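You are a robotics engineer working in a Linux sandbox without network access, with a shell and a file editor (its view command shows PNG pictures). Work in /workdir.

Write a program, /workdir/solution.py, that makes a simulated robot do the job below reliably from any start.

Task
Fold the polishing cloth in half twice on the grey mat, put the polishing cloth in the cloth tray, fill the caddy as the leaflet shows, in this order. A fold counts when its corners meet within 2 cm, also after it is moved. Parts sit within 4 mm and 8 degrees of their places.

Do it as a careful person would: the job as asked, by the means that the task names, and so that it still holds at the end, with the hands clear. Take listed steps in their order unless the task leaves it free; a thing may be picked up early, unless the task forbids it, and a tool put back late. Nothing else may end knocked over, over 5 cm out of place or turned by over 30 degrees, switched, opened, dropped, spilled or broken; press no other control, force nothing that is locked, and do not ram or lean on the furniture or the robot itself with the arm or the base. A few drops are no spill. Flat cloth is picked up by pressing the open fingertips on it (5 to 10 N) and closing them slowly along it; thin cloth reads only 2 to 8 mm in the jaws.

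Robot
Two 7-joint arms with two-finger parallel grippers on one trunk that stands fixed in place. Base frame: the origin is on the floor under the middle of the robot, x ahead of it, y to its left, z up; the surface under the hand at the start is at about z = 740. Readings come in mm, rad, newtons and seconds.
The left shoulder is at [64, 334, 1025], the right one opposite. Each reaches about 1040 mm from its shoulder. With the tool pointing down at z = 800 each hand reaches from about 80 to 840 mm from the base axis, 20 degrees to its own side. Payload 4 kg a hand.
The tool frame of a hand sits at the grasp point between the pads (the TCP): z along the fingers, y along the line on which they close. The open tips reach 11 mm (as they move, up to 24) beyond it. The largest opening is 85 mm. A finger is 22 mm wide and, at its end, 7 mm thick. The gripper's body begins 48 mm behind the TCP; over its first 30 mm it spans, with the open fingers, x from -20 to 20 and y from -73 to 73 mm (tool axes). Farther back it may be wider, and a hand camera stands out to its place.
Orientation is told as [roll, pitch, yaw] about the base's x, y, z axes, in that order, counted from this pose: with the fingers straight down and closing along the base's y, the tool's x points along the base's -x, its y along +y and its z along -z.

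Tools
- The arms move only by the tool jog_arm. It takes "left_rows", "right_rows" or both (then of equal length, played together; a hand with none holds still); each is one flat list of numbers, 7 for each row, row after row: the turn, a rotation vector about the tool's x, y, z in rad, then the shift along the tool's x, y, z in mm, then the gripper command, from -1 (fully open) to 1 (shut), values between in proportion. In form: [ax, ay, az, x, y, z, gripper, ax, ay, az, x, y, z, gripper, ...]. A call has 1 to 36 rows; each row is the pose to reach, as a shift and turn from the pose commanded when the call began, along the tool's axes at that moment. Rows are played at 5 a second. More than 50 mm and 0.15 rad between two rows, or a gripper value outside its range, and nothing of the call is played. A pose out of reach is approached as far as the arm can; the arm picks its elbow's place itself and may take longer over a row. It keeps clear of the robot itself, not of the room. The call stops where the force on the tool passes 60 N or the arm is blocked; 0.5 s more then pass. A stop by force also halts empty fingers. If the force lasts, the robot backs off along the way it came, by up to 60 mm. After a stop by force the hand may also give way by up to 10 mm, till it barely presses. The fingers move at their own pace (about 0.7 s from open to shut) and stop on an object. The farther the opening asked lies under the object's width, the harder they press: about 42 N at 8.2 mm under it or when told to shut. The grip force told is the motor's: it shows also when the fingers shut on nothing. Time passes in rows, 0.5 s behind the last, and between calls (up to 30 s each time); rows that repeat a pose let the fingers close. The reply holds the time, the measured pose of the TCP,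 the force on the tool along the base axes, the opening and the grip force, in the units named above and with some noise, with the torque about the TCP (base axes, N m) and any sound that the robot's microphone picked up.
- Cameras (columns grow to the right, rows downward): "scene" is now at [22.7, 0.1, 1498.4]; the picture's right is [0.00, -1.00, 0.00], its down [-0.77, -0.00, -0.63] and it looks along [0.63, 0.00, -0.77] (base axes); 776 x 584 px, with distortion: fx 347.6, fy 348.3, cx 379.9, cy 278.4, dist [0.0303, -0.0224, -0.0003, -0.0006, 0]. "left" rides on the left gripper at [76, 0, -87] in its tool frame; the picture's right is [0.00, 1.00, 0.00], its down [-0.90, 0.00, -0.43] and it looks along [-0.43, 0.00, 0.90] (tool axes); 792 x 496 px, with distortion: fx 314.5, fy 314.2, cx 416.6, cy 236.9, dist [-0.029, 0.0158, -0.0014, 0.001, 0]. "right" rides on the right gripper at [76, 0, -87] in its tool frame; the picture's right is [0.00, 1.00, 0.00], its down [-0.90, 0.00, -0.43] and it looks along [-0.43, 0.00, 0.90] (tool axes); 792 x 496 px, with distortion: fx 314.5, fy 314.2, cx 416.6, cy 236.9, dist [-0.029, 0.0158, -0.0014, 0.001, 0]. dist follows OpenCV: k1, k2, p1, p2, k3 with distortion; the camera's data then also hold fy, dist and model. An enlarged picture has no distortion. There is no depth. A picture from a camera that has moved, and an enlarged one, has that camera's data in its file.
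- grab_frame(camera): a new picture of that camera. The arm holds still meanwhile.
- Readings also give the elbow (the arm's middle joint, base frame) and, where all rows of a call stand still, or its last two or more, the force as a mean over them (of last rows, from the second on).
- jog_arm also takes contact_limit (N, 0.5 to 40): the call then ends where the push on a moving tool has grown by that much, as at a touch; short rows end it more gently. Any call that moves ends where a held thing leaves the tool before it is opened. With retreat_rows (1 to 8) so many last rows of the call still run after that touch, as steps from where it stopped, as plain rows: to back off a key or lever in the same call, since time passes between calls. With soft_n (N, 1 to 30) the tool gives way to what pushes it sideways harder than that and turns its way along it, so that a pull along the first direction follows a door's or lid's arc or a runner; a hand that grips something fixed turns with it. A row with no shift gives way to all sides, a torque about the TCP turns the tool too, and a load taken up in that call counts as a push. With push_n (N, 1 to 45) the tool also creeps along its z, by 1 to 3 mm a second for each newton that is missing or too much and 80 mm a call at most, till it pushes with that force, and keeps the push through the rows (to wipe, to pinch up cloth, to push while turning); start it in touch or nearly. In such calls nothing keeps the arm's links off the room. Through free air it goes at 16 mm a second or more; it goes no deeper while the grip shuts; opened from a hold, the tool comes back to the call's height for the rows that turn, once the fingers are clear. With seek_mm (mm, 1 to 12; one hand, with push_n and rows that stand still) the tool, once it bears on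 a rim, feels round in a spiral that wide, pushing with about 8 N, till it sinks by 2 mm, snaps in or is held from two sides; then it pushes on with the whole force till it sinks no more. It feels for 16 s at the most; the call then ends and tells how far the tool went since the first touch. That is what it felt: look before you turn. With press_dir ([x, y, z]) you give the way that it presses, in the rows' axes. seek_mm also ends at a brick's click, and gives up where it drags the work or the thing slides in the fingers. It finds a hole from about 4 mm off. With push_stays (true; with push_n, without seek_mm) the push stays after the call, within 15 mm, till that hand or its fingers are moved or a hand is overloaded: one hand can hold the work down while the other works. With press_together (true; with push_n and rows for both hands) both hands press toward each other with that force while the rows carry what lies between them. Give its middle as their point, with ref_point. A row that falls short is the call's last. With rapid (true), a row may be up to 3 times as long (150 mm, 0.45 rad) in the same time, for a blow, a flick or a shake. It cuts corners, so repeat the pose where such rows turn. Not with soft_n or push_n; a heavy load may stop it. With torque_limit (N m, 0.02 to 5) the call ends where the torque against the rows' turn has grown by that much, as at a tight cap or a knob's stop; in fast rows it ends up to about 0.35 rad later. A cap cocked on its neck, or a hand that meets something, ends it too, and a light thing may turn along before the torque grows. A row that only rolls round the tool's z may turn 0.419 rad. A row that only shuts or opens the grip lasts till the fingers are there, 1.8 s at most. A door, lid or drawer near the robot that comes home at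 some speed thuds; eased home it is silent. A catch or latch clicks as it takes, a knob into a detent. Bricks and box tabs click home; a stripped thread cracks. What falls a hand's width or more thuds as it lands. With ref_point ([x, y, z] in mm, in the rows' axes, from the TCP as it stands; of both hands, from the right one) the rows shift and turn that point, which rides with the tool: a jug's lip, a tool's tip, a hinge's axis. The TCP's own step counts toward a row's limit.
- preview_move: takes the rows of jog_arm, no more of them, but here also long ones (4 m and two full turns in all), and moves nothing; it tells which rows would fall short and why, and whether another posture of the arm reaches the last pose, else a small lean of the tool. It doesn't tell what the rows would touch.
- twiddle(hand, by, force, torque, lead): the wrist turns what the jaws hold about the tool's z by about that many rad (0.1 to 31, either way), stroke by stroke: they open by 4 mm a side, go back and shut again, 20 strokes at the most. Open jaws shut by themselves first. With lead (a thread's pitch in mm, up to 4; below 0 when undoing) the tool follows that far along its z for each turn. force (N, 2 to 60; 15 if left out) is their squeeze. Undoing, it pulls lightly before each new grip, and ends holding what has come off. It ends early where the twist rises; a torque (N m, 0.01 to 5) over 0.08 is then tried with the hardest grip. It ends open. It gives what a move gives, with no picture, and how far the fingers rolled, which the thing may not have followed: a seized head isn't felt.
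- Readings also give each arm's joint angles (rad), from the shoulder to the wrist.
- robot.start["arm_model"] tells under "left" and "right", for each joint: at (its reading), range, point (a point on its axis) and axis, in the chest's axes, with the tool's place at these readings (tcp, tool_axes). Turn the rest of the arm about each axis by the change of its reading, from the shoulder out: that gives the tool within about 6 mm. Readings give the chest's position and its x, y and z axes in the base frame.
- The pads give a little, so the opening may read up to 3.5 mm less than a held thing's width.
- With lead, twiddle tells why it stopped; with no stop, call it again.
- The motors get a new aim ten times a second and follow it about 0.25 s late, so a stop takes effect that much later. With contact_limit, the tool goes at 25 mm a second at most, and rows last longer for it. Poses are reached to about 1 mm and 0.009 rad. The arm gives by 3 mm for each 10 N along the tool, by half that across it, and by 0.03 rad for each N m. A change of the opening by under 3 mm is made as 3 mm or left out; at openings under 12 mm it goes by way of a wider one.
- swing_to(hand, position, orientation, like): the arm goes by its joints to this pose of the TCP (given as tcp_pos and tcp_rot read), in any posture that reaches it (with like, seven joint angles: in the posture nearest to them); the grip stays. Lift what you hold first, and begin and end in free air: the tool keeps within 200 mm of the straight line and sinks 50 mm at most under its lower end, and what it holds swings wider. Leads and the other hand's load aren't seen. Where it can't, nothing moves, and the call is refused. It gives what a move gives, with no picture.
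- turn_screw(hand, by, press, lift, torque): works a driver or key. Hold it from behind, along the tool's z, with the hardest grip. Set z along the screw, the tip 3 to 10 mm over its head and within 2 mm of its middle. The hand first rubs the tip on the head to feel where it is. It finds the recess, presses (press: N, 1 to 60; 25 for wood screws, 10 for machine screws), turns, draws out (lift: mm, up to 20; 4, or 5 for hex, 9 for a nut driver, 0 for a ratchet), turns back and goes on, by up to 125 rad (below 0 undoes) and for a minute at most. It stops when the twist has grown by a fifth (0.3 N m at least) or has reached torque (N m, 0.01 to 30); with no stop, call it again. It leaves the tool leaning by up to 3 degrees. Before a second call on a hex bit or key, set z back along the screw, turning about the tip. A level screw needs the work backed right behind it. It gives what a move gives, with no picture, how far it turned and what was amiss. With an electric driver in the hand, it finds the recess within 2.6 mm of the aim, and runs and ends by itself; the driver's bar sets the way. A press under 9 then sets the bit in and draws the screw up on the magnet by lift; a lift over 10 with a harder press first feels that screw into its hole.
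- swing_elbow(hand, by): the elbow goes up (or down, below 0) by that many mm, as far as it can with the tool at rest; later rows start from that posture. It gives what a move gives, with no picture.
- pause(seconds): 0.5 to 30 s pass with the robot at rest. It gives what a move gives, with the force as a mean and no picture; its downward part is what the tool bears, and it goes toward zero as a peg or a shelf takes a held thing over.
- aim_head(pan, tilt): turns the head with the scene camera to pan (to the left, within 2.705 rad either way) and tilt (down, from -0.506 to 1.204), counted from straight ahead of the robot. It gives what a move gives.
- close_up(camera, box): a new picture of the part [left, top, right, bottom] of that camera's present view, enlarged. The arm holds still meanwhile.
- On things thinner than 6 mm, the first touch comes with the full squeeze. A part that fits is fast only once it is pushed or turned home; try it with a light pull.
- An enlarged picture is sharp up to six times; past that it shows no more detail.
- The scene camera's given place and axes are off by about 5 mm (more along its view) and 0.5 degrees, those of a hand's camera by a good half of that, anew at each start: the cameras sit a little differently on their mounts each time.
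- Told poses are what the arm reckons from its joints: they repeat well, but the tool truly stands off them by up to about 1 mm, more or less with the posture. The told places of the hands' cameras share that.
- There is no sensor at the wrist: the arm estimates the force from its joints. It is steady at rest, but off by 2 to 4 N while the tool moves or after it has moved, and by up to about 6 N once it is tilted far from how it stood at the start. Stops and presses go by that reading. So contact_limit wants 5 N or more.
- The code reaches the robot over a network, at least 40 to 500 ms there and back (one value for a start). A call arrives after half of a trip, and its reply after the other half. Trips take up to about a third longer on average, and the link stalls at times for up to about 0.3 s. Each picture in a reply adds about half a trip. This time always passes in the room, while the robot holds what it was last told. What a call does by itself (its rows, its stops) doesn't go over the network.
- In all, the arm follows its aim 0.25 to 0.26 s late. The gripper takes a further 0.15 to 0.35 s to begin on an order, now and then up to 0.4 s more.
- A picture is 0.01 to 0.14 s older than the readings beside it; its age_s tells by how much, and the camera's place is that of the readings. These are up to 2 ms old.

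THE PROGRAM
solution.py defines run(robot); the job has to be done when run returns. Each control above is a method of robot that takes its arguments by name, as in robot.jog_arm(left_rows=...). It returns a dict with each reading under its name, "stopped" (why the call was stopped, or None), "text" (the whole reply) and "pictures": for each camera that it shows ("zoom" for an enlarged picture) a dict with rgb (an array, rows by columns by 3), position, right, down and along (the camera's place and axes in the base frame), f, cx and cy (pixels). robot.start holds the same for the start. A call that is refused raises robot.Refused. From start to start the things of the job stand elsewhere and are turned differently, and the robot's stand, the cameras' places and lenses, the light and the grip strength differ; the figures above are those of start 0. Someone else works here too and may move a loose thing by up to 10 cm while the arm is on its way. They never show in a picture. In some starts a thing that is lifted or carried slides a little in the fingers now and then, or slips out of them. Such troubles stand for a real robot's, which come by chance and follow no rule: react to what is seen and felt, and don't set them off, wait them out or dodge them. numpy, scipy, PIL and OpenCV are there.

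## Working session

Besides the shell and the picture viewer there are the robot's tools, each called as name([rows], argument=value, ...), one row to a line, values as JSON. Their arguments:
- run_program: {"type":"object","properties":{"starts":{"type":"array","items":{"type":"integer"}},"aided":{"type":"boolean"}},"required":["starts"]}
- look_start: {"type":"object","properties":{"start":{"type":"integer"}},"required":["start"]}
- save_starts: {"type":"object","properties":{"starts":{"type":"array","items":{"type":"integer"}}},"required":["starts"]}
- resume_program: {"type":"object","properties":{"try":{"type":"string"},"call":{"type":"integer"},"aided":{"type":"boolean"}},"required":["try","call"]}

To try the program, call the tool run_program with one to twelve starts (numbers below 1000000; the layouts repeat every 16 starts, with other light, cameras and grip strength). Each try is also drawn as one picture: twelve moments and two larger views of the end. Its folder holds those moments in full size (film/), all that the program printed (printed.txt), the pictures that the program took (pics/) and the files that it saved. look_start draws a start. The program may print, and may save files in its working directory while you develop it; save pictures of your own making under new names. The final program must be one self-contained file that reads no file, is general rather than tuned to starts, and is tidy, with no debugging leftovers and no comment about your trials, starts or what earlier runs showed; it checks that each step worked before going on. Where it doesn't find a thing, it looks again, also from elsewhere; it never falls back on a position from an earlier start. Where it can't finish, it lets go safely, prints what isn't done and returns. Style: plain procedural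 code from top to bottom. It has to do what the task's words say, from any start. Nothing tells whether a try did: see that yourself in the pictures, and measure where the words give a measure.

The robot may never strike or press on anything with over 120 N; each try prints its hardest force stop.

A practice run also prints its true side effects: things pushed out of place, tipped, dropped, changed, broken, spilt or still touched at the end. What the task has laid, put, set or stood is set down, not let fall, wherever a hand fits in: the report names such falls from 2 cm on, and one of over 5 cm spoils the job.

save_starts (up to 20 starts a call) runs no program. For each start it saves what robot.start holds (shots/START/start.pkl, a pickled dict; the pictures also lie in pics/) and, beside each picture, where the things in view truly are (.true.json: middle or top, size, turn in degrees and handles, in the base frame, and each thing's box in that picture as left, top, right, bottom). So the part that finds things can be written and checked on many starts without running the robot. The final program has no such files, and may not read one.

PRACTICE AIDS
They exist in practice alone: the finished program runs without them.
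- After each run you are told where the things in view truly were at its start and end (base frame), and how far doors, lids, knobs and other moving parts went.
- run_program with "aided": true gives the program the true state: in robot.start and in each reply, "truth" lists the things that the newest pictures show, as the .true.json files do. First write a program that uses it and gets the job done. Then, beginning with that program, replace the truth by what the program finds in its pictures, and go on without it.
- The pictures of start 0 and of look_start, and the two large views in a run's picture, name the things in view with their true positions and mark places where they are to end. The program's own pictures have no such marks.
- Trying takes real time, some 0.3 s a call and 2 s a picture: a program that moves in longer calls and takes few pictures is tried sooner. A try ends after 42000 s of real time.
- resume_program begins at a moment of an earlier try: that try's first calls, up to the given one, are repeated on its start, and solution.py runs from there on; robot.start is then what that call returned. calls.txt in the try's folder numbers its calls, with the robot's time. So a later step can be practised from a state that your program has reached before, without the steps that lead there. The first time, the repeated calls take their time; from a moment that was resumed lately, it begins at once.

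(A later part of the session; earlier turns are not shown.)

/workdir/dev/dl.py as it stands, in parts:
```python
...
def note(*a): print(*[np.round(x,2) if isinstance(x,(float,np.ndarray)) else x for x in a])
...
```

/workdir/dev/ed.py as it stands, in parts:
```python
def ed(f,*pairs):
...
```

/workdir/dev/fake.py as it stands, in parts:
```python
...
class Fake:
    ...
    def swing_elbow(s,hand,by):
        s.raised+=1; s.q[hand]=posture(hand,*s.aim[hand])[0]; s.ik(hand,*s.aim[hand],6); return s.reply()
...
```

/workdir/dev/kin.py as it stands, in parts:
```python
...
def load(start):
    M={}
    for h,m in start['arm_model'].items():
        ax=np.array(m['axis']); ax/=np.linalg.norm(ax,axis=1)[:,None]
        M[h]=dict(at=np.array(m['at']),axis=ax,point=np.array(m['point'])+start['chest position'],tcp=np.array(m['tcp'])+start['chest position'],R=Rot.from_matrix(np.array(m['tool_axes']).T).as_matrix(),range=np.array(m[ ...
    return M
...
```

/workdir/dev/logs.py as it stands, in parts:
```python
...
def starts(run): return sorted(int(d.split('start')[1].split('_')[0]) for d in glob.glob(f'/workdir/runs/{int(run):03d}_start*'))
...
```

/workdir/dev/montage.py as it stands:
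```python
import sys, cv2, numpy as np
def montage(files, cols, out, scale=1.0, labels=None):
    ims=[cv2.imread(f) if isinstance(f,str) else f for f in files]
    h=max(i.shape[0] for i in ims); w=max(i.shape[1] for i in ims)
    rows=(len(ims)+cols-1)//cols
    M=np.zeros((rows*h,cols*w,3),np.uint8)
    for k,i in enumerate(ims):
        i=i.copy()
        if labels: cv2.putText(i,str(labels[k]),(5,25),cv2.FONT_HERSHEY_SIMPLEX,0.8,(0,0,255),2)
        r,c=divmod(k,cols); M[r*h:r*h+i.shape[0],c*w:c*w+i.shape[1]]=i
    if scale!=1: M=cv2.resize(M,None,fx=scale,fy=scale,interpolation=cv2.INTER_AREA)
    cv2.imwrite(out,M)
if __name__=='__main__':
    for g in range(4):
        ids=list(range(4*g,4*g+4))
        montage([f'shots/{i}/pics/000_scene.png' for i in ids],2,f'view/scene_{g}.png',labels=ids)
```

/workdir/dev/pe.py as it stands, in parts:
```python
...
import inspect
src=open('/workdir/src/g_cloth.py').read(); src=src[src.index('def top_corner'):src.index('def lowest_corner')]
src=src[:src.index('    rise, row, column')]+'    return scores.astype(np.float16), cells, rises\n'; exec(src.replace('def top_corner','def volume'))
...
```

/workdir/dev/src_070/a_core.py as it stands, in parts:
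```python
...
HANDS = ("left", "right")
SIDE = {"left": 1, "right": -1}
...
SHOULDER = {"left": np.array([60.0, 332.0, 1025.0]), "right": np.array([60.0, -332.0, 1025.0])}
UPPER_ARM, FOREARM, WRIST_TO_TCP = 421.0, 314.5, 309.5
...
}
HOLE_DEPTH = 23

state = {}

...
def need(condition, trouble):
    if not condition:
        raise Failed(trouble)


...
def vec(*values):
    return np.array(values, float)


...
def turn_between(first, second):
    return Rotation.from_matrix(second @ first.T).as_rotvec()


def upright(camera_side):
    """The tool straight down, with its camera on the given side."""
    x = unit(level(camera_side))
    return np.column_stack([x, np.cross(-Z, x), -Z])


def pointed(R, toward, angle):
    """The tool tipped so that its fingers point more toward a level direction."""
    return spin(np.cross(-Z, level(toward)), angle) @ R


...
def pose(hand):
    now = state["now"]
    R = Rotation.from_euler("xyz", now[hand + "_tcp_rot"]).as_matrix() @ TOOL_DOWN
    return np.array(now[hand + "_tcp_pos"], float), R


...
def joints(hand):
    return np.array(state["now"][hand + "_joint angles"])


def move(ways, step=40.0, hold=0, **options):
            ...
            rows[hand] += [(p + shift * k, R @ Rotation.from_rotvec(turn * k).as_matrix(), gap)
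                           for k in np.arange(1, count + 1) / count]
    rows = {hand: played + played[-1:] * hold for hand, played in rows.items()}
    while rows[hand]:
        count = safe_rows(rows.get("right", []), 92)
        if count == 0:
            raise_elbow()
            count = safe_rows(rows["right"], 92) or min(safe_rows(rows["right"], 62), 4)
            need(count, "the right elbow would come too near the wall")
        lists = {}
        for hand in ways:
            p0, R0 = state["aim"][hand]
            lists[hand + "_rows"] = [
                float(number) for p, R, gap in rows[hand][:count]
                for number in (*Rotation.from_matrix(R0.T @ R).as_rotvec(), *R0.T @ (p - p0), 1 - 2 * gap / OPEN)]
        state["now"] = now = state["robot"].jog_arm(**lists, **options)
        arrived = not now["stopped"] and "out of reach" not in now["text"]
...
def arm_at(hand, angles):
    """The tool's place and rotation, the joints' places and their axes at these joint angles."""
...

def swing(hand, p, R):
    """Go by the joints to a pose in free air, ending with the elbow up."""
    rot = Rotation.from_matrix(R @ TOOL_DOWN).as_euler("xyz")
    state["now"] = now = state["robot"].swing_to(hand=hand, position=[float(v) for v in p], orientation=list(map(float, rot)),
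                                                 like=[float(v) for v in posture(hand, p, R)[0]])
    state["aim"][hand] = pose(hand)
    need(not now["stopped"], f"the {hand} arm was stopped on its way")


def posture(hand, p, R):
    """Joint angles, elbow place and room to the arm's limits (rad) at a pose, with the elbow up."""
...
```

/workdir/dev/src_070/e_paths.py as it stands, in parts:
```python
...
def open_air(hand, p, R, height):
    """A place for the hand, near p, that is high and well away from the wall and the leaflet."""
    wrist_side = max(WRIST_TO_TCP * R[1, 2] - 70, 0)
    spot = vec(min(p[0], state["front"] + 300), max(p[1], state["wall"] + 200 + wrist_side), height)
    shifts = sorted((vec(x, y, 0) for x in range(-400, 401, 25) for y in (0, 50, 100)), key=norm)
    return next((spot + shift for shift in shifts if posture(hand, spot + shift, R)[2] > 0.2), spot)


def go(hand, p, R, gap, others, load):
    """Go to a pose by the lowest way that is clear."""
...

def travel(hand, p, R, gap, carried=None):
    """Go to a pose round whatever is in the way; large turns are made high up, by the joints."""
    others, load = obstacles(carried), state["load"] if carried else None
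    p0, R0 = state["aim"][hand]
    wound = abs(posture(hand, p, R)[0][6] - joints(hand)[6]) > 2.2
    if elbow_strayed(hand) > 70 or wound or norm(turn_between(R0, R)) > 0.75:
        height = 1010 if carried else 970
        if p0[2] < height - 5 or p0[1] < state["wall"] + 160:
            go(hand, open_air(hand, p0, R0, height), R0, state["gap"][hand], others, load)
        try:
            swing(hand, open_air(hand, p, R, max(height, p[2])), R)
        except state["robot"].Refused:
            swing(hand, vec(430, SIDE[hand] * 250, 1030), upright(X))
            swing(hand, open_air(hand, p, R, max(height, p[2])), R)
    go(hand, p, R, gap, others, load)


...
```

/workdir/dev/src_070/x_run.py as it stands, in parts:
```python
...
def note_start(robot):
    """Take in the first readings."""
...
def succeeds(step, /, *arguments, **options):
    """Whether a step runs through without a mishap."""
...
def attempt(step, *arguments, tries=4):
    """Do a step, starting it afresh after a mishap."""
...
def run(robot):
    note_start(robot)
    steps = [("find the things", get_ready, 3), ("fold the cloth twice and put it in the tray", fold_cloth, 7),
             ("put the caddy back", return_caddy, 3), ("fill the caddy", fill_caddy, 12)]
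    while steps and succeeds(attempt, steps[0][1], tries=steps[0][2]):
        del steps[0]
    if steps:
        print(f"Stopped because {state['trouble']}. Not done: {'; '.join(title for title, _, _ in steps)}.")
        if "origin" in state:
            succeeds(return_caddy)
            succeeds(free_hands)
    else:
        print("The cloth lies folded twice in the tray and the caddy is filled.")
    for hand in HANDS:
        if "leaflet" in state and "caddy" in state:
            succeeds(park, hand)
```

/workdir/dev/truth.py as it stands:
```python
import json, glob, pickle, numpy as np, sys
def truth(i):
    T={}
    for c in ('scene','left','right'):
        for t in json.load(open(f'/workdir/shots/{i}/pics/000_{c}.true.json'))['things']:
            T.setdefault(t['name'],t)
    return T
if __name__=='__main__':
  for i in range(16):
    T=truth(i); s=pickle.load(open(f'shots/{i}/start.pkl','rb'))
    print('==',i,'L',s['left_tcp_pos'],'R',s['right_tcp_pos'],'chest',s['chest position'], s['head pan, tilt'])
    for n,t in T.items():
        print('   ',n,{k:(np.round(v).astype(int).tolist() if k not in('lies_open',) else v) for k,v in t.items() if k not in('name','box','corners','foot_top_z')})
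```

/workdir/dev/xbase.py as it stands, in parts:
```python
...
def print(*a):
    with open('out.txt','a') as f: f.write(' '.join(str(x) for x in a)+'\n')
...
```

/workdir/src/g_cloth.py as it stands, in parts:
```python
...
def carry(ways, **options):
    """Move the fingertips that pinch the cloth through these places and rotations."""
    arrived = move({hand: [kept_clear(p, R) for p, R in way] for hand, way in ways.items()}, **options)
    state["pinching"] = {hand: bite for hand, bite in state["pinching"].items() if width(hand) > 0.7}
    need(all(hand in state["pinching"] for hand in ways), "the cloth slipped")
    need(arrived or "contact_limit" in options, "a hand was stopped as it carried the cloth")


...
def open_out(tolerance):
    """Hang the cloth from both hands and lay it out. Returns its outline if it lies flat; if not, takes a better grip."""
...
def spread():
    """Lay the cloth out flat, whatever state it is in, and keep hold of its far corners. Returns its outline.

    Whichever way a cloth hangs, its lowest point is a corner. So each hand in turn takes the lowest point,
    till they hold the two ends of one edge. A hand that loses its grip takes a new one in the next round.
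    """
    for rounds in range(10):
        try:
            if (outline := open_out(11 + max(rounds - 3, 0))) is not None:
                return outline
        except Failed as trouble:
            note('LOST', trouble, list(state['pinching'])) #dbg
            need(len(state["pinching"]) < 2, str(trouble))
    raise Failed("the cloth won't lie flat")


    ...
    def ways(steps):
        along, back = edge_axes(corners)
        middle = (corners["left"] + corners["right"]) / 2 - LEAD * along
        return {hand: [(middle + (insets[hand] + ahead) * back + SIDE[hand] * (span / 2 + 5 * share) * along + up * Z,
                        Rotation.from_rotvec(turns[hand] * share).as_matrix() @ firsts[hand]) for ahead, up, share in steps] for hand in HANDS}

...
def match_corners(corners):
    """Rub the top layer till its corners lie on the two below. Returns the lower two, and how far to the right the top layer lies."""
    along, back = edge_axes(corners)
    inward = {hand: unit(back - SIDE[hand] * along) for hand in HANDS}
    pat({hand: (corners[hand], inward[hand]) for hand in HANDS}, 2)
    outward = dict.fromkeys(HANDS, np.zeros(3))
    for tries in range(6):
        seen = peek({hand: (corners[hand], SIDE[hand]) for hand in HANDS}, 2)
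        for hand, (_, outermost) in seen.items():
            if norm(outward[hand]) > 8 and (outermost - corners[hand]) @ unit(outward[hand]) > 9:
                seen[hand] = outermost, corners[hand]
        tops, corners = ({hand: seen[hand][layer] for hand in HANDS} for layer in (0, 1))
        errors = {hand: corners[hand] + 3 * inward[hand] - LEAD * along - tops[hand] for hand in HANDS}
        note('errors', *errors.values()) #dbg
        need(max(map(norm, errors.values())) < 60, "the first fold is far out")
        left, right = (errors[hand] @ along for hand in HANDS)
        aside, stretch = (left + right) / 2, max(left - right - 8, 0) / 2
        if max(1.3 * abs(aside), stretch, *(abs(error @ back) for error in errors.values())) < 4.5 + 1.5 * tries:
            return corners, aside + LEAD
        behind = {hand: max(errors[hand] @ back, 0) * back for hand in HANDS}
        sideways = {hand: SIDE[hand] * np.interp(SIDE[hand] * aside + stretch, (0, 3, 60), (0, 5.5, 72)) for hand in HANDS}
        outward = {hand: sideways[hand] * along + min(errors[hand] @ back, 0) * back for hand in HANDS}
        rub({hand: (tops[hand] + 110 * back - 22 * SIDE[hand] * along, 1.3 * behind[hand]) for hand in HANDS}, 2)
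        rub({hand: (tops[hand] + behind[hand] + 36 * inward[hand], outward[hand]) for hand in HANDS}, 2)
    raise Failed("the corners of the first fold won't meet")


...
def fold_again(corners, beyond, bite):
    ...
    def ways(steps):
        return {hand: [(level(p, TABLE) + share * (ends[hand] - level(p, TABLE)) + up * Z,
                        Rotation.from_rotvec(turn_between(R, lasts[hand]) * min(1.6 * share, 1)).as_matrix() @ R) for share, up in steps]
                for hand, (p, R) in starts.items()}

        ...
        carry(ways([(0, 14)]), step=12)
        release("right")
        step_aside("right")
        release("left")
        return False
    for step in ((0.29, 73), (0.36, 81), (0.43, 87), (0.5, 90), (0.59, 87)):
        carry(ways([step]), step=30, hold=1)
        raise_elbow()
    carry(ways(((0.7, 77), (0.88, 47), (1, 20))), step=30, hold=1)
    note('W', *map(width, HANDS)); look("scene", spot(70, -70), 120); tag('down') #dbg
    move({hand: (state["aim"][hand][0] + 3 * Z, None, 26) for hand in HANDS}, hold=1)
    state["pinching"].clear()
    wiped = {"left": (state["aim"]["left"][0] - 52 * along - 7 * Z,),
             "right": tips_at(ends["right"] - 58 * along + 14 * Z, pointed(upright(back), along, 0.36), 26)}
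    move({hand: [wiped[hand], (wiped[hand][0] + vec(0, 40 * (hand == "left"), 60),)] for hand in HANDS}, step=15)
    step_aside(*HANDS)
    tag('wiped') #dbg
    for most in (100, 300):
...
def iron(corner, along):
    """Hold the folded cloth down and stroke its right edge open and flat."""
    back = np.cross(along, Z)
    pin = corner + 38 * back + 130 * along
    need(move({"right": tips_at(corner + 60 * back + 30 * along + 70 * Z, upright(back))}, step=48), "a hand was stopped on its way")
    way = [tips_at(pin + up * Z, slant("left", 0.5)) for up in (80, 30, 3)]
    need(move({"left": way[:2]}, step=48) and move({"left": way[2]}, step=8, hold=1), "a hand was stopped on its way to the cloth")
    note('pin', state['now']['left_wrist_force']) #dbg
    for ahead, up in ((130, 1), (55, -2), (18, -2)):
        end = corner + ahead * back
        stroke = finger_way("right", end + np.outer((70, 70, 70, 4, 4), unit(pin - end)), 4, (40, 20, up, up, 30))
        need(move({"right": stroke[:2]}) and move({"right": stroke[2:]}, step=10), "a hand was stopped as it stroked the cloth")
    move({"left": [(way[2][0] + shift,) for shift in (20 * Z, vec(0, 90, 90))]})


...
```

View /workdir/view/a.png

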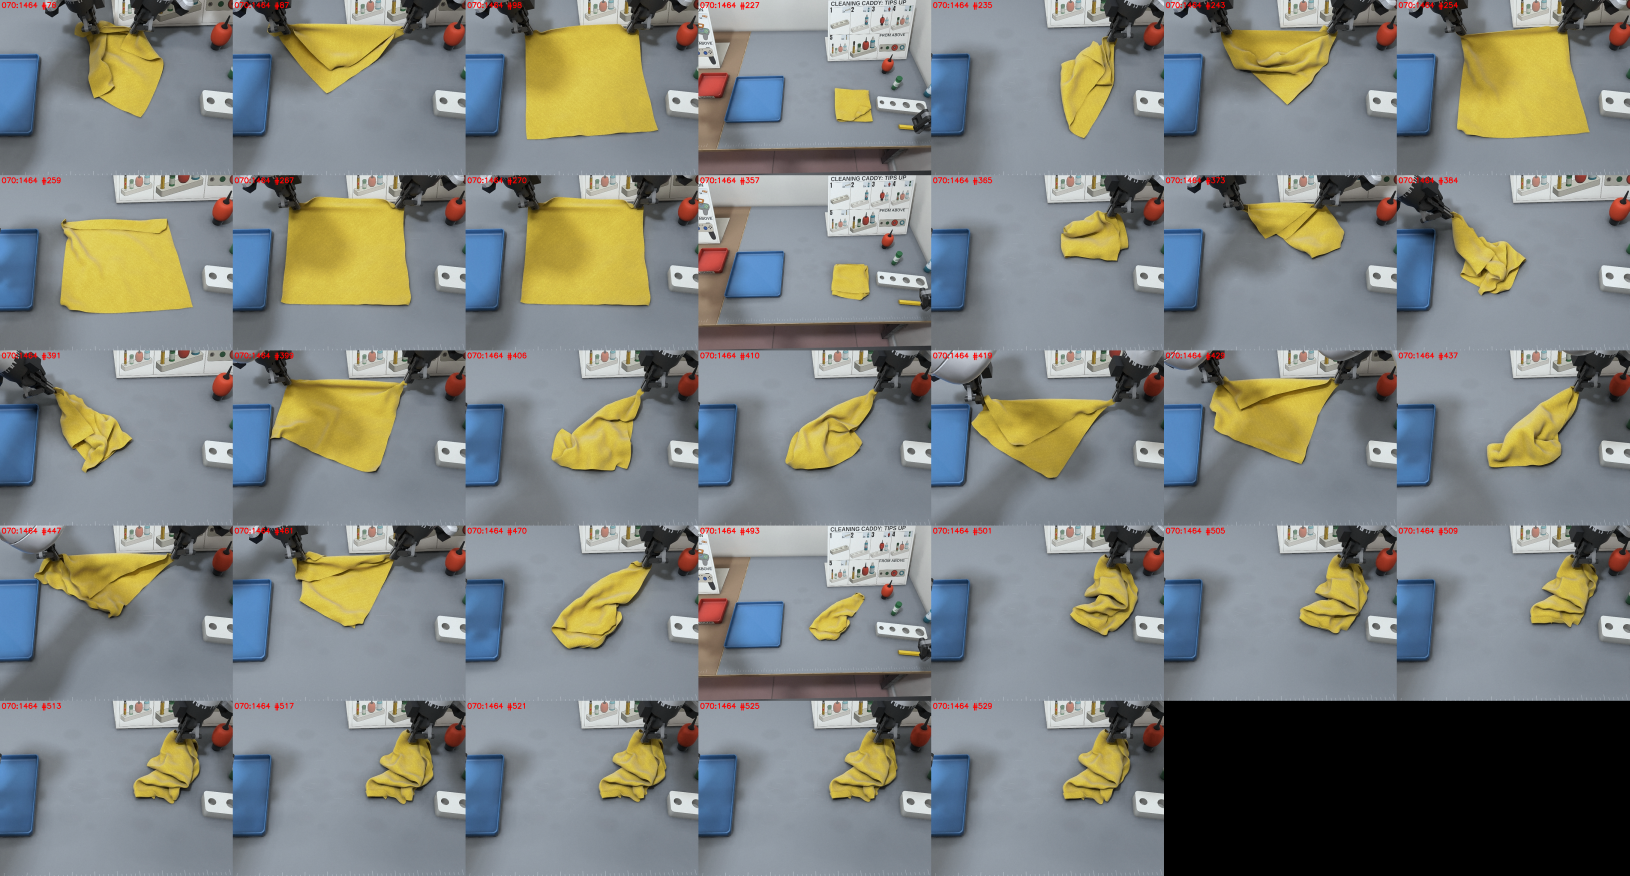

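```bash
cd /workdir && cat > dev/e2.py <<'E'
exec(open('/workdir/dev/dl.py').read())
import pickle,ast
G=[]
for run in ('067','068','069','070'):
  for st in starts(run):
    L=load(run,st); prev=None
    for e in L:
        if e['name']=='swing_to' and e['kw']['hand']=='right' and prev is not None:
            s=pickle.loads(e['state']); state.update(arms=s['arms'],now=prev)
            g=min(arm_at('right',a)[2][3,1] for a in np.linspace(prev['right_joint angles'],e['kw']['like'],12))-s.get('wall',-490)
            g0=arm_at('right',np.array(prev['right_joint angles']))[2][3,1]-s.get('wall',-490)
            G.append((round(g),round(g0),st,e['n'],e['who'][:28]))
        if 'right_joint angles' in e['r']: prev=e['r']
    del L
G.sort(); print(len(G)); [print(g) for g in G if g[0]<85 and not (g[2]==1464 and g[3]>480)]
for run in ('068','069','070'):
  for st in starts(run):
    W=[];K={};F=[]
    for l in open(f'/workdir/runs/{run}_start{st}/out.txt'):
        t=l.split() or ['']
        if t[0]=='K' and t[1] in('twice','drawn'): K[t[1]]=np.array(ast.literal_eval(t[2]),float); 
        if t[0]=='K' and t[1]=='twice': W=[]
        if t[0]=='W' and t[1]=='4': W.append(t[2])
        if 'carry<draw_into' in l: W.append('>'+l.split(' w')[1].split()[0])
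    if 'drawn' in K:
        d=K['drawn']-K['twice']; i=np.argsort(K['twice'][:,2]); print(st,*W,(d[i,1]-d[i[0],1]).astype(int).tolist(),end=' ;; ')
E
python3 dev/e2.py | fold -w 200
```

```text
602
(15, 135, 1464, 479, 'swing<travel<park<survey')
(17, 52, 1464, 480, 'swing<travel<park<survey')
(79, 79, 1446, 5, 'swing<get_ready<succeeds<att')
1424 5.60 >5.2 [0, 11, 2, 11] ;; 1425 2.30 >2.1 [0, 1, -2, 28] ;; 1426 6.50 >4.1 [0, -1, 1, 2] ;; 1427 4.80 >3.6 [0, -12, -16, -5] ;; 1428 4.00 >3.2 [0, 14, 13, 20] ;; 1430 6.80 >0.0 4.30 >2.9 [0, 4, 
9, 31] ;; 1431 9.20 >7.6 [0, -1, -3, 9] ;; 1433 11.20 >11.2 [0, -1, 0, 12] ;; 1434 10.00 >3.6 [0, -5, -5, 4] ;; 1436 6.90 >3.2 [0, 0, 5, 8] ;; 1438 11.20 >10.8 [0, 0, 10, 12] ;; 1439 8.50 >3.5 [0, 3, 
13, 8] ;; 1440 7.20 >3.2 [0, -1, -2, 11] ;; 1443 6.80 >3.6 [0, 3, 14, 6] ;; 1444 6.40 >3.1 [0, 1, 1, 10] ;; 1445 11.90 >11.6 [0, 4, 7, 20] ;; 1446 4.50 >4.0 [0, 1, 8, 6] ;; 1448 7.10 >4.0 [0, 2, -3, -
2] ;; 1449 6.40 >3.9 [0, -4, -2, 6] ;; 1451 10.40 >9.9 [0, 1, 1, 12] ;; 1452 13.20 >5.2 [0, 2, 4, 3] ;; 1453 10.50 >8.2 [0, -5, -6, -6] ;; 1454 13.00 >11.9 [0, 2, 6, 13] ;; 1455 4.80 >3.2 [0, 5, -1, 9
] ;; 1456 4.80 >4.4 [0, 5, 14, 17] ;; 1457 7.20 >4.0 [0, 16, 16, 24] ;; 1458 12.00 >3.1 [0, 2, 4, 7] ;; 1459 8.00 >4.5 [0, 0, -3, 14] ;; 1460 6.70 >4.8 [0, 2, -1, 8] ;; 1461 10.70 >10.7 [0, -2, 1, 12]
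 ;; 1462 8.10 >0.0 7.20 >2.1 [0, 0, -1, 34] ;; 1463 12.00 >4.8 [0, -3, 2, 5] ;; 1467 4.00 >3.6 [0, -9, -12, -3] ;; 
```

```bash
cd /workdir && cat > dev/m1.py <<'E'
import re,glob,ast,numpy as np
for f in sorted(glob.glob('/workdir/runs/06[89]_start*/out.txt')+glob.glob('/workdir/runs/070_start*/out.txt')):
    o=[]
    for l in open(f):
        if l.startswith('errors'):
            a,b=(ast.literal_eval(x) for x in l.split()[1:]); o.append('(%d %d|%d)'%(a[0],b[0],(a[1]+b[1])/2))
        if l.startswith('K once') or l.startswith('FAILED fold_cloth'): o.append('*' if l[0]=='K' else 'X')
        if l.startswith('behind') and float(l.split()[1])>0.5: o.append('BEHIND')
    print(f.split('_start')[1][:4],''.join(o))
E
python3 dev/m1.py | cut -c1-200
```

```text
1424 (6 -11|3)(0 2|0)*
1425 (-4 -10|-13)(-4 -12|-2)(3 5|-7)(4 2|2)*
1426 (-11 1|-31)(2 2|-15)(20 10|-3)(1 -6|-1)*
1427 (-1 -15|-8)(3 5|-5)*
1428 (10 17|-4)(5 21|1)(4 2|10)(2 17|-1)(2 -16|3)(2 2|4)*
1430 (-2 8|9)(9 2|3)(2 4|-3)*
1431 (5 -14|-2)(17 2|5)(2 3|-3)*
1433 (6 8|-1)(-5 -5|-11)(2 -6|-8)(3 -3|-1)*
1434 (12 2|5)(13 2|0)(2 4|-3)*
1436 (-29 -26|17)(26 13|0)(-18 0|-13)(11 2|-7)(20 4|0)(3 -1|-6)*
1438 (-4 -2|-23)(5 12|-5)(3 5|-2)*
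1439 (3 -6|-8)(3 -6|-6)(3 -4|-2)*
1440 (20 -5|5)(2 -1|-8)(10 -6|2)(2 2|-5)*
1443 (6 2|5)(2 -5|-6)(8 -4|0)(2 2|-5)*
1444 (4 -14|-3)(3 7|-8)(5 2|0)*
1445 (16 -14|9)(2 2|-1)*
1446 (2 -15|-10)(4 10|-2)(3 -17|-2)(3 -8|-1)*
1448 (7 -6|-3)(12 9|6)(-2 -13|-7)(12 2|0)(-2 -6|-6)*
1449 (2 -12|-13)(3 5|3)*
1451 (-3 -12|-10)(2 7|-8)(25 2|7)(-5 5|-13)(3 4|-12)(21 2|3)X(-15 -11|-6)(-5 -3|-1)*
1452 (-13 11|-4)(-12 1|2)(-11 1|2)(-14 3|1)(-15 1|1)(-17 2|1)X(5 13|18)(31 17|14)(-5 8|-12)(1 2|3)*
1453 (9 -11|5)(-2 2|-1)*X(-9 2|0)(3 2|0)*
1454 (6 3|2)(1 2|0)*
1455 (2 -6|-3)(2 -9|-1)(2 -9|-2)(2 -9|-2)*
1456 (7 -19|-5)(22 6|4)(2 2|-9)(11 2|0)(2 2|-5)*
1457 (3 -14|-13)(28 0|7)(3 1|-12)(18 -7|3)(3 0|-10)(18 -5|2)X(-9 2|5)(1 6|8)(-1 -3|4)*
1458 (-1 -23|-2)(0 3|-6)(2 2|-1)*
1459 (6 -6|7)(9 2|1)(3 2|-1)*
1460 (20 -12|9)(-4 2|-6)(2 2|-5)(3 -4|-2)*
1461 (4 -15|-5)(11 2|2)(0 2|-3)*
1462 (0 -20|0)(1 4|1)*
1463 (10 -10|-4)(11 -4|-3)(2 4|-10)(22 2|3)(-6 -4|-13)(3 3|-8)*
1464 (10 -4|7)(6 2|-3)(7 -3|1)*BEHIND(13 2|1)(5 2|-4)*X(2 -7|0)(-5 -6|0)(3 -3|-1)*XXX
1465 (17 -6|3)(2 2|-5)(5 -3|0)*XX(18 -4|-8)(12 -7|0)(0 -11|-4)(1 -8|-3)*
1466 (18 2|7)(0 -1|-6)(0 2|0)*X(-8 5|5)(8 2|1)(21 6|-4)(13 -5|1)(2 2|-5)*X(-7 8|10)(-5 14|5)(-4 9|4)(-8 13|1)(-4 2|4)*X
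1467 (-11 -18|-9)(-10 -6|-6)(3 7|-6)(13 2|2)(8 2|-5)*
```

```bash
cd /workdir && cat > /tmp/ed71.py <<'E'
exec(open('/workdir/dev/ed.py').read())
ed('g_cloth.py',
'''    outward = dict.fromkeys(HANDS, np.zeros(3))
    for tries in range(6):
''','''    outward, aside, gain = dict.fromkeys(HANDS, np.zeros(3)), 0.0, 1.0
    for tries in range(8):
''',
'''        aside, stretch = (left + right) / 2, max(left - right - 8, 0) / 2
''','''        gain = 0.6 if aside * (left + right) < -40 else gain
        aside, stretch = (left + right) / 2, max(left - right - 8, 0) / 2
''',
'''        behind = {hand: max(errors[hand] @ back, 0) * back for hand in HANDS}
        sideways = {hand: SIDE[hand] * np.interp(SIDE[hand] * aside + stretch, (0, 3, 60), (0, 5.5, 72)) for hand in HANDS}
''','''        behind = {hand: gain * max(errors[hand] @ back, 0) * back for hand in HANDS}
        sideways = {hand: SIDE[hand] * np.interp(gain * SIDE[hand] * aside + stretch, (0, 3, 60), (0, 5.5, 72)) for hand in HANDS}
''',
'''    """Rub the top layer till its corners lie on the two below. Returns the lower two, and how far to the right the top layer lies."""
''','''    """Rub the top layer till its corners lie on the two below. Returns the lower two, and how far to the right the top layer lies.

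    A rub to the side also turns the layer, so the rubs get shorter once they have overshot.
    """
''',
'''    carry(ways(((0.7, 77), (0.88, 47), (1, 20))), step=30, hold=1)
''','''    if not succeeds(carry, ways(((0.7, 77), (0.88, 47), (1, 20))), step=30, hold=1):
        need(state["trouble"] == ELBOW_AT_WALL, state["trouble"])
        lasts["right"] = pointed(upright(back), along, 0.72)
        carry(ways([(1, 20)]), step=30, hold=1)
''',
'for up in (80, 30, 3)]','for up in (80, 30, 1)]',
'''    for rounds in range(10):
        try:
            if (outline := open_out(11 + max(rounds - 3, 0))) is not None:
                return outline
        except Failed as trouble:
            note('LOST', trouble, list(state['pinching'])) #dbg
            need(len(state["pinching"]) < 2, str(trouble))
''','''    mishaps = []
    for rounds in range(10):
        try:
            if (outline := open_out(11 + max(rounds - 3, 0))) is not None:
                return outline
        except Failed as trouble:
            note('LOST', trouble, list(state['pinching'])) #dbg
            need(len(state["pinching"]) < 2 and (rounds - 1, str(trouble)) not in mishaps, str(trouble))
            mishaps.append((rounds, str(trouble)))
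''',
'A hand that loses its grip takes a new one in the next round.\n','A hand that loses its grip takes a new one in the next round;\n    the same mishap twice running ends the attempt.\n')
ed('a_core.py',
'HOLE_DEPTH = 23\n','HOLE_DEPTH = 23\nELBOW_AT_WALL = "the right elbow would come too near the wall"\n',
'need(count, "the right elbow would come too near the wall")','need(count, ELBOW_AT_WALL)',
'''def swing(hand, p, R):
    """Go by the joints to a pose in free air, ending with the elbow up."""
''','''def swings_clear(hand, p, R):
    """Whether the elbow keeps off the wall as the joints turn evenly to this pose."""
    elbow = [arm_at(hand, angles)[2][3, 1] for angles in np.linspace(joints(hand), posture(hand, p, R)[0], 16)]
    return min(elbow) > min(state.get("wall", -490) + 62, elbow[0] - 2)


def swing(hand, p, R):
    """Go by the joints to a pose in free air, ending with the elbow up."""
    need(swings_clear(hand, p, R), ELBOW_AT_WALL)
''')
ed('e_paths.py',
'''def travel(hand, p, R, gap, carried=None):
''','''def unwind(hand, others, load):
    """Stand the upper arm erect, where a wound-up shoulder can turn back without carrying the elbow round."""
    R = state["aim"][hand][1]
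    p = SHOULDER[hand] + vec(290, 0, 300) + WRIST_TO_TCP * R[:, 2]
    go(hand, open_air(hand, p, R, p[2]), R, state["gap"][hand], others, load)
    state["now"] = state["robot"].swing_elbow(hand=hand, by=150)
    swing(hand, *state["aim"][hand])


def travel(hand, p, R, gap, carried=None):
''',
'''        try:
            swing(hand, open_air(hand, p, R, max(height, p[2])), R)
        except state["robot"].Refused:
            swing(hand, vec(430, SIDE[hand] * 250, 1030), upright(X))
            swing(hand, open_air(hand, p, R, max(height, p[2])), R)
''','''        above = open_air(hand, p, R, max(height, p[2]))
        if not swings_clear(hand, above, R):
            unwind(hand, others, load)
        try:
            swing(hand, above, R)
        except state["robot"].Refused:
            swing(hand, vec(430, SIDE[hand] * 250, 1030), upright(X))
            swing(hand, above, R)
''')
E
python3 /tmp/ed71.py && python3 dev/undef.py; cat > dev/k9.py <<'E'
def experiment(robot):
    import pickle
    note_start(robot)
    L=[]
    with open('/workdir/runs/070_start1464/log.pkl','rb') as f:
        while True:
            e=pickle.load(f)
            if e['n']==475: break
    state.update(pickle.loads(e['state']))
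E
python3 - <<'E'
exec(open('/workdir/dev/dl.py').read())
import pickle
e=[e for e in load('070',1464) if e['n']==478][0]
state.update(pickle.loads(e['state'])); state['now']=dict(e['r']); state['aim']['right']=pose('right')
for wall in (state['wall'],-487):
    state['wall']=wall; state['now']=dict(e['r']); p0,R=pose('right')
    print('direct',swings_clear('right',vec(215,-320,1000),upright(X)))
    p=SHOULDER['right']+vec(290,0,300)+WRIST_TO_TCP*R[:,2]; p=open_air('right',p,R,p[2]); a=joints('right')
    for q in np.linspace(p0,p,30):
        for _ in range(3):
            at,turned,points,axes=arm_at('right',a)
            a=a+np.linalg.lstsq(np.hstack([np.cross(axes,at-points)/1000,axes]).T,np.append((q-at)/1000,turn_between(turned,R)),rcond=0.01)[0]
    state['now']['right_joint angles']=a
    print(p.round(),a.round(2),points[3].round(),posture('right',p,R)[0].round(2),swings_clear('right',p,R),min(arm_at('right',x)[2][3,1] for x in np.linspace(a,posture('right',p,R)[0],16)))
E
rm dev/k9.py
```

```text
unused {'LOG', 'run', 'variant', 'LIMIT', 'sys', 'snap'}
longest 260 lines 2013
direct False
[ 353. -320. 1016.] [ 2.12  0.04  2.23  1.99 -0.08  1.18 -1.4 ] [  61. -301. 1445.] [ 0.   -0.   -0.    1.97 -0.04  1.17 -1.52] True -335.33722371116187
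direct False
[ 353. -287. 1016.] [ 2.21  0.04  2.21  1.99 -0.08  1.17 -1.52] [  59. -303. 1445.] [ 0.11  0.   -0.    1.96 -0.04  1.16 -1.64] True -335.1210638754385
```

```bash
cd /workdir && cat src/f_parts.py
```

```text
# ---------------------------------------------------------------- the parts and the caddy

def is_seated(view, name):
    """Whether the view shows the part upright in its hole."""
    shape = [(shade, [(max(h, HOLE_DEPTH), r) for h, r in profile]) for shade, profile in PARTS[name]["shape"]]
    foot = hole(name)
    pixels = project(view, part_spheres(name, foot, Z)[:, :3])
    if pixels.min() < 0 or np.any(pixels >= view["rgb"].shape[1::-1]):
        return False
    margin = 32 * view["f"] / norm(foot - view["place"])
    score = matcher(view, PARTS[name]["colour"], [(shade, rings(profile)) for shade, profile in shape], pixels, margin)
    shift, quality = best_fit(lambda q: score(foot + level(q), np.eye(3)), (0, 0), (2, 2))
    note('seated', name, shift, quality) #dbg
    return quality > 0.5 and norm(shift) < 7


def look_down(p, radius=300):
    """A view of a place from the right hand, as nearly from above as the arm manages."""
    travel("right", vec(min(p[0], 640), max(p[1], state["wall"] + 150), 1020), upright(X), state["gap"]["right"])
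    return look("right", level(p, TABLE), radius)


def survey():
    """Find the caddy and the parts with the head, and from above where that fails or a part seems to have fallen."""
    for hand in HANDS:
        park(hand)
    missing = ["caddy", *PARTS]
    for spot in ("head", "caddy", (100, 200), (330, 200), (200, 480)):
        if spot == "head":
            view = look("scene", vec(state["front"] + 200, state["wall"] + 310, TABLE), 330)
        elif spot != "caddy" or "caddy" in state:
            view = look_down(state["caddy"][0] - 30 * X if spot == "caddy" else vec(state["front"], state["wall"]) + spot)
        if "caddy" in missing and (place := find_caddy(view)):
            state["caddy"] = place
            missing.remove("caddy")
        for name in [] if "caddy" in missing else list(missing):
            if is_seated(view, name):
                state["seated"].add(name)
                state["parts"].pop(name, None)
                missing.remove(name)
            elif name in state["seated"] and spot == "head":
                continue
            elif (place := find_part(view, name)) and (name not in state["seated"] or norm(level(place[0] - hole(name))) > 15):
                state["seated"].discard(name)
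                state["parts"][name] = place
                missing.remove(name)
        if not missing:
            break
    note('survey', missing, *state.get('caddy', ()), sorted(n[:3] for n in state['seated']), *[x for p in state['parts'].values() for x in p]) #dbg
    need("caddy" not in missing, "the caddy is not to be seen")
    for name, (foot, axis) in list(state["parts"].items()):
        if name in missing:
            del state["parts"][name]
        elif axis[2] < 0.9 and name != "lens brush":
            state["parts"][name] = find_part(look_down(foot + 45 * axis, 110), name) or (foot, axis)


def grip_poses(name, foot, axis, lean, flip, depth=0.0):
    """Poses that hold the part with the tool leaning off its axis; the jaws close level."""
    if axis[2] > 0.9:
        sides = [heading(angle) for angle in np.arange(24) * np.pi / 12]
    else:
        sides = [unit(np.cross(axis, np.cross(axis, Z)))]
    point = foot + PARTS[name]["grip"] * axis
    for side in sides:
        z = np.sin(lean) * side - np.cos(lean) * axis
        x = flip * (np.cos(lean) * side + np.sin(lean) * axis)
        yield point - depth * z, np.column_stack([x, np.cross(z, x), z])


def best_pose(poses, gap, others, near, rise):
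    """The pose with most room round it and above it, and its merit."""
    def merit(p, R):
        room = min(clearance("right", p, R, gap, others), 18)
        if room > -20:
            room = min(room, clearance("right", p + rise * Z, R, gap, others), elbow_room("right", p + 170 * Z, R) + 10)
        return room + 10 * min(posture("right", p, R)[2], 0.45) - 1.5 * norm(turn_between(near, R))
    return max(((merit(p, R), p, R) for p, R in poses), key=lambda option: option[0])


def plan_grip(name, goal_axis, goal_foot):
    """The best way to take the part and bring it to its goal: merit, lean, flip, depth and the pose to take it."""
    part, (foot, axis) = PARTS[name], state["parts"][name]
    others, gap = obstacles(name), part["width"] + 20
    tall = part["shape"][-1][1][-1][0] - part["grip"] > 45
    if axis[2] > 0.9:
        leans = (0.55, 0.75) if tall else (0, 0.3, 0.55, 0.75)
    else:
        leans = (0.8, 1.0, 1.2) if goal_axis[2] > 0.9 else (np.pi / 2, 1.25, 1.9)
    plans = []
    for lean, flip in [(lean, flip) for lean in leans for flip in ((1, -1) if lean else (1,))]:
        if axis[2] > 0.9:
            depths = (0, 12) if lean and foot[1] < state["wall"] + 40 else (0,)
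        else:
            p, R = next(grip_poses(name, foot, axis, lean, flip))
            lowest = p[2] + tip_length(part["width"]) * R[2, 2] - 9 * abs(R[2, 0])
            depths = (max(TABLE + 2 - lowest, 0) / -R[2, 2],)
        for depth in depths:
            taking, p, R = best_pose(grip_poses(name, foot, axis, lean, flip, depth), gap, others, upright(X), 100)
            placing = best_pose(grip_poses(name, goal_foot, goal_axis, lean, flip, depth), gap - 6, others, R, 70)[0]
            merit = min(taking, placing) + 0.2 * max(taking, placing) - 5 * lean + flip - 6 * state["tried"].count((name, lean, flip))
            plans.append((merit, lean, flip, depth, p, R))
    return max(plans, key=lambda plan: plan[0])


def holds(name):
    return width("right") > PARTS[name]["squeeze"] + 2


def take(name, goal_axis, goal_foot):
    """Pick a part up, after a close look at it. Returns the lean, flip and depth of the grip."""
    part = PARTS[name]
    gap = part["width"] + 20
    for _ in range(4):
        merit, lean, flip, depth, p, R = plan_grip(name, goal_axis, goal_foot)
        note('plan', name, merit, lean, flip, depth, p, R[:, 2], R[:, 0]) #dbg
        need(merit > -10, f"the {name} can't be reached")
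        travel("right", p + 100 * Z, R, gap)
        old_foot, old_axis = state["parts"][name]
        old_point = old_foot + part["grip"] * old_axis
        places = (find_part(look(camera, old_foot + 55 * old_axis, 95), name) for camera in ("right", "scene"))
        place = next(filter(None, places), None)
        state["tried"] += [(name, lean, flip)] * (place is None)
        need(place is not None, f"the {name} is not where it was")
        foot, axis = state["parts"][name] = place
        point = foot + part["grip"] * axis
        if norm(point - old_point) < 14 and axis @ old_axis > 0.98:
            break
    else:
        raise Failed(f"the {name} won't stay put")
    R = spin(Z, 0 if axis[2] > 0.9 else bearing(axis) - bearing(old_axis)) @ R
    p = point - depth * R[:, 2]
    state["tried"].append((name, lean, flip))
    need(move({"right": [(p + 95 * Z, R)]}, hold=1), "the hand was stopped")
    state["aim"]["right"] = pose("right")
    need(move({"right": (p,)}, hold=1, contact_limit=9), f"the hand met something on its way to the {name}")
    move({"right": (None, None, part["squeeze"])}, hold=5)
    note('took', name, foot, axis, width('right'), state['now']['right_finger_force']) #dbg
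    need(holds(name), f"the jaws missed the {name}")
    state["tried"].pop()
    p, R = pose("right")
    state["held"] = name, R.T @ (foot - p) + Y * (R[:, 1] @ (p - point)), unit(R.T @ axis * vec(1, 0, 1))
    state["load"] = part_spheres(*state["held"])
    del state["parts"][name]
    need(move({"right": (p + 22 * Z,)}, step=15), f"the {name} slipped")
    return lean, flip, depth


def check_grip(views):
    """See whether the held part has slid in the jaws."""
    name, foot, axis = state["held"]
    p, R = pose("right")
    grip, across = PARTS[name]["grip"], np.cross(Y, axis)
    scores = []
    for view in views:
        pixels = project(view, part_spheres(name, p + R @ foot, R @ axis)[:, :3])
        pixels = np.clip(pixels, 0, np.array(view["rgb"].shape[1::-1]) - 1)
        area = 0.4 * PARTS[name]["width"] * grip * (view["f"] / norm(p - view["place"])) ** 2
        scores.append(part_matcher(view, name, pixels, 0.9 * view["f"] / norm(p - view["place"]), floor=area))

    def shifted(q):
        turned = spin(Y, q[2]) @ axis
        return foot + grip * (axis - turned) + q[0] * across + q[1] * axis, turned

    def likely(q):
        new_foot, new_axis = shifted(q)
        return sum(score(p + R @ new_foot, R @ new_axis) for score in scores) - 0.02 * np.sum(np.log1p((q / vec(2, 4, 0.05)) ** 2))

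    q, quality = max((best_fit(likely, np.zeros(3), size * vec(1, 1, 0.02)) for size in (4, -8)), key=lambda fit: fit[1])
    note('grip', name, q[:2], np.degrees(q[2]), quality, likely(np.zeros(3))) #dbg
    if quality > max(likely(np.zeros(3)) + 0.25, 0.3):
        state["held"] = name, *shifted(q)
        state["load"] = part_spheres(*state["held"])


def holding_pose(R, goal_foot):
    """The pose near R that has the held part upright with its foot at the goal."""
    _, foot, axis = state["held"]
    tipped = np.cross(R @ axis, Z)
    R = spin(tipped, np.arcsin(norm(tipped))) @ R
    return goal_foot - R @ foot, R


def let_go():
    """Open the jaws and draw the hand up."""
    name, state["held"] = state["held"][0], None
    move({"right": (None, None, min(width("right") + 15, OPEN))}, hold=3)
    p, R = state["aim"]["right"]
    rise = next(z for z in (100, 85, 70, 55, 0) if z == 0 or posture("right", p + z * Z, R)[2] > 0.05)
    need(move({"right": (p + rise * Z,)}, step=20, hold=1), f"the hand was stopped as it left the {name}")


def bring_over_hole(name, grip):
    """Carry the held part over its hole, and make sure that the caddy is still there. Returns the tool's rotation."""
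    def unmoved(place):
        return norm(place[0] - state["caddy"][0]) + 80 * abs(wrap(place[1] - state["caddy"][1])) < 4

    sure = False
    for _ in range(4):
        poses = grip_poses(name, hole(name), Z, *grip)
        R = best_pose(poses, PARTS[name]["width"] + 14, obstacles(), state["aim"]["right"][1], 70)[2]
        travel("right", *holding_pose(R, hole(name) + (HOLE_DEPTH + 20) * Z), state["gap"]["right"], name)
        views = [look(camera, hole(name) + 50 * Z, reach) for camera, reach in (("scene", 170), ("right", 110))]
        check_grip(views)
        fits = (fit_caddy(view, *state["caddy"]) for view in views)
        if sure or any(quality > 0.22 and unmoved(place) for place, quality in fits):
            return R
        park("right", name)
        place = find_caddy(look("scene", state["caddy"][0], 260))
        need(place is not None, "the caddy is not to be seen")
        sure, state["caddy"] = unmoved(place), place
    raise Failed("the caddy won't stay put")


def feel_for_hole(name, home, R, touches):
    """Feel for the hole with light touches, the likeliest places first, and push the held part home. Returns whether it is in."""
    steps = np.arange(-8, 8.1, 0.2)
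    spots = grid(steps, steps, 0).reshape(-1, 3)
    odds = (4 + np.sum(spots ** 2, axis=1) / 2.5 + (spots @ R[:, 1]) ** 2 / 2) ** -2.0
    rim = home[2] + HOLE_DEPTH
    hover = rim + 8
    for _ in range(touches):
        spot = spots[odds.argmax()]
        need(move({"right": (level(home + spot, hover), R)}, step=6, hold=1) and holds(name), f"the {name} slipped")
        state["aim"]["right"] = pose("right")
        move({"right": [(level(home + spot, hover), R), (home + spot - 7 * Z,)]}, step=2, contact_limit=6)
        p = pose("right")[0]
        note('down', name, spot, p - home, width('right')) #dbg
        if home[2] + 3 < p[2] < rim - 5:
            move({"right": (None,)}, hold=5, push_n=14, press_dir=[float(v) for v in -R[2]])
        if pose("right")[0][2] < rim - 14:
            return True
        hover = max(p[2], rim - 2) + 4
        for tried, share in ((level(p - home), 0.9), (spot, 0.3)):
            odds *= 1 - share * np.exp(-(np.linalg.norm(spots - tried, axis=1) / 1.1) ** 4)
    move({"right": (level(pose("right")[0], rim + 20),)}, step=10)
    return False


def insert(name, grip):
    """Put the held part into its hole, looking at the two again when the hole isn't found."""
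    for touches in (6, 10):
        if feel_for_hole(name, *holding_pose(bring_over_hole(name, grip), hole(name)), touches):
            let_go()
            state["seated"].add(name)
            return
    raise Failed(f"the {name} won't go into its hole")


def free_spots(name, allowed):
    """Places on the mat where the part could be set down with room round it, the nearest first."""
    others = obstacles(name)
    here = state["parts"][name][0] if name in state["parts"] else pose("right")[0]
    spots = grid(state["front"] + np.arange(45, 460, 20), state["wall"] + np.arange(55, 640, 20), TABLE).reshape(-1, 3)
    spots = [p for p in spots if on_mat(p, 40) and allowed(p)]
    room = [distance(np.array([[*p + z * Z, PARTS[name]["width"] / 2] for z in (14, 60)]), others) for p in spots]
    costs = [norm(level(p - here)) + 6 * max(60 - r, 0) + max(norm(level(p - SHOULDER["right"])) - 620, 0) * 3
             + 3 * max(state["wall"] + 110 - p[1], 0) for p, r in zip(spots, room)]
    return [spots[k] for k in np.argsort(costs) if room[k] > 15]


def set_down(name, p, R):
    """Lower the held thing onto the mat at this pose and leave it."""
    travel("right", p + 22 * Z, R, state["gap"]["right"], name)
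    move({"right": (p - 12 * Z,)}, step=5, contact_limit=5)
    need(pose("right")[0][2] < p[2] + 17, f"the {name} met something as it was lowered")
    move({"right": (pose("right")[0],)})
    let_go()


def best_goal(name, goals):
    """The merit of moving the part to the first of these places (foot, axis) that the hand can manage well, and that place."""
    return max(((min(plan_grip(name, axis, foot)[0], 8), (foot, axis)) for foot, axis in goals), key=lambda option: option[0], default=(-99, None))


def shift_part(name, foot, axis):
    """Move a part to another place on the mat."""
    lean, flip, depth = take(name, axis, foot)
    poses = grip_poses(name, foot, axis, lean, flip, depth)
    set_down(name, *best_pose(poses, PARTS[name]["width"] + 14, obstacles(), state["aim"]["right"][1], 70)[1:])
    state["parts"][name] = foot, axis


def fill_hole(name):
    """Put a part into its hole. One that lies badly for that is first turned in the open."""
    need(name in state["parts"], f"the {name} is not to be seen")
    merit = plan_grip(name, Z, hole(name))[0]
    if state["parts"][name][1][2] < 0.9 and merit < 8:
        others = obstacles(name)
        spots = free_spots(name, lambda p: p[1] > state["wall"] + 300 and p[0] > state["front"] + 110 and p[1] < state["tray"][1] - 230)
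        goals = [lying(name, *p[:2], np.pi * 0.85) for p in spots]
        better, goal = best_goal(name, [goal for goal in goals if distance(part_spheres(name, *goal), others) > 60][:4])
        if better > merit:
            shift_part(name, *goal)
    insert(name, take(name, Z, hole(name)))


def shift_caddy(shifts):
    """Carry the empty caddy by the first of these shifts whose way is clear. Returns whether there was one."""
    (middle, angle), others = state["caddy"], obstacles("caddy")
    for shift in shifts:
        way = np.vstack([caddy_spheres(middle + k * shift, angle) for k in (0.5, 1)])
        if distance(way, others) > 4 and way[:, 1].min() > state["wall"] + 25:
            break
    else:
        return False
    poses = [tips_at(middle + along * heading(angle) - 20 * Z, pointed(upright(end * heading(angle)), heading(angle), lean), CADDY[1])[:2]
             for along in (-10, 15, -35, 40, -60) for end in (1, -1) for lean in (0, 0.3, -0.3)]
    gap = CADDY[1] + 20

    def merit(p, R):
        return min(best_pose([(p + way, R)], gap, others, upright(X), 100)[0] for way in (0, shift)) - norm(level(p - middle)) / 30

    p, R = max(poses, key=lambda at: merit(*at))
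    note('caddy grip', shift, merit(p, R)) #dbg
    if merit(p, R) < 4:
        return False
    travel("right", p + 110 * Z, R, gap)
    place = find_caddy(look("right", middle, 130))
    if place is None or norm(place[0] - middle) > 4:
        return True
    need(move({"right": (p,)}, hold=1, contact_limit=9), "the hand met something on its way to the caddy")
    move({"right": (None, None, CADDY[1] - 8)}, hold=5)
    need(width("right") > CADDY[1] - 5, "the jaws missed the caddy")
    carried = move({"right": [(p + 4 * Z,), (p + shift + 4 * Z,), (p + shift,)]}, step=8, hold=1, contact_limit=15)
    move({"right": (level(pose("right")[0], p[2]),)}, step=4)
    shift = level(pose("right")[0] - p)
    state["caddy"], state["caddy shift"] = (middle + shift, place[1]), state["caddy shift"] + shift
    move({"right": (None, None, gap)}, hold=3)
    need(move({"right": (pose("right")[0] + 90 * Z,)}, step=20) and carried, "the caddy met something on its way")
    return True
```

```bash
cd /workdir && sed -i 's/fold_cloth, 7)/fold_cloth, 6)/' src/x_run.py && dev/build.sh final && wc solution.py && awk '{ if (length($0)>m) m=length($0) } END {print m}' solution.py && grep -n 'dbg\|TRUTH\|note(\|tag(\|open(\|peeked\|true_corners\|print(' solution.py; grep -n '#' solution.py | grep -v '# ------' | cut -c1-170; python3 - <<'E'
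import ast,builtins,symtable
src=open('/workdir/solution.py').read()
top=symtable.symtable(src,'s','exec'); G={s.get_name() for s in top.get_symbols() if s.is_assigned() or s.is_imported() or s.is_namespace()}
def walk(t):
    for s in t.get_symbols():
        if s.is_global() and s.is_referenced() and s.get_name() not in G and not hasattr(builtins,s.get_name()): print('undefined',s.get_name(),t.get_name())
    if t.get_type()=='function' or str(t.get_type()).endswith('FUNCTION'):
        free={n for c in t.get_children() for n in [x.get_name() for x in c.get_symbols() if x.is_free()]}
        for s in t.get_symbols():
            if s.is_local() and not s.is_referenced() and s.get_name() not in free and s.get_name() not in ('_','.0'): print('unused',s.get_name(),'in',t.get_name())
    for c in t.get_children(): walk(c)
walk(top)
E
cp -r src dev/src_071; cp solution.py dev/final_071.py
```

```text
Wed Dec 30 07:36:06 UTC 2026
 1934 13006 96301 solution.py
147
1926:        print(f"Stopped because {state['trouble']}. Not done: {'; '.join(title for title, _, _ in steps)}.")
1931:        print("The cloth lies folded twice in the tray and the caddy is filled.")
30:LEAD = 6  # The first fold lays its top layer this far to the right, as the second fold draws it back.
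33:# In the leaflet's order. Shapes are rings (height, radius) from the foot up; a hole is (place along the caddy, diameter).
unused hold in move
unused shift in move
unused p0 in move
unused R0 in move
unused labels in blobs
unused turn in rings
unused centre in caddy_edges
unused diameter in caddy_edges
unused quality in find_tray
unused back in obstacles
unused allowed in free_spots
unused others in free_spots
unused here in free_spots
unused others in fill_hole
unused angle in shift_caddy
unused room in move_away
unused half_width in move_away
unused standing in move_away
unused others in move_away
unused outline in near_edge
unused weight in top_corner
unused wedge in top_corner
unused parallax in top_corner
unused nearby in top_corner
unused span in carry_abreast
unused way in carry_abreast
unused aside in carry_abreast
unused outline in best_tip
unused corners in near_tips
unused along in near_tips
unused back in near_tips
unused steps in ways
unused back in ways
unused middle in ways
unused layers in finger_way
unused R in finger_way
unused insides in way
unused heights in way
unused shares in way
unused heights in way
unused inward in match_corners
unused tops in match_corners
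unused behind in match_corners
unused sideways in match_corners
unused layer in genexpr
unused wiped in fold_again
unused steps in ways
unused p in ways
unused R in ways
unused R in draw_into_tray
unused drop in put_back
unused place in lambda
unused R in free_hands
```

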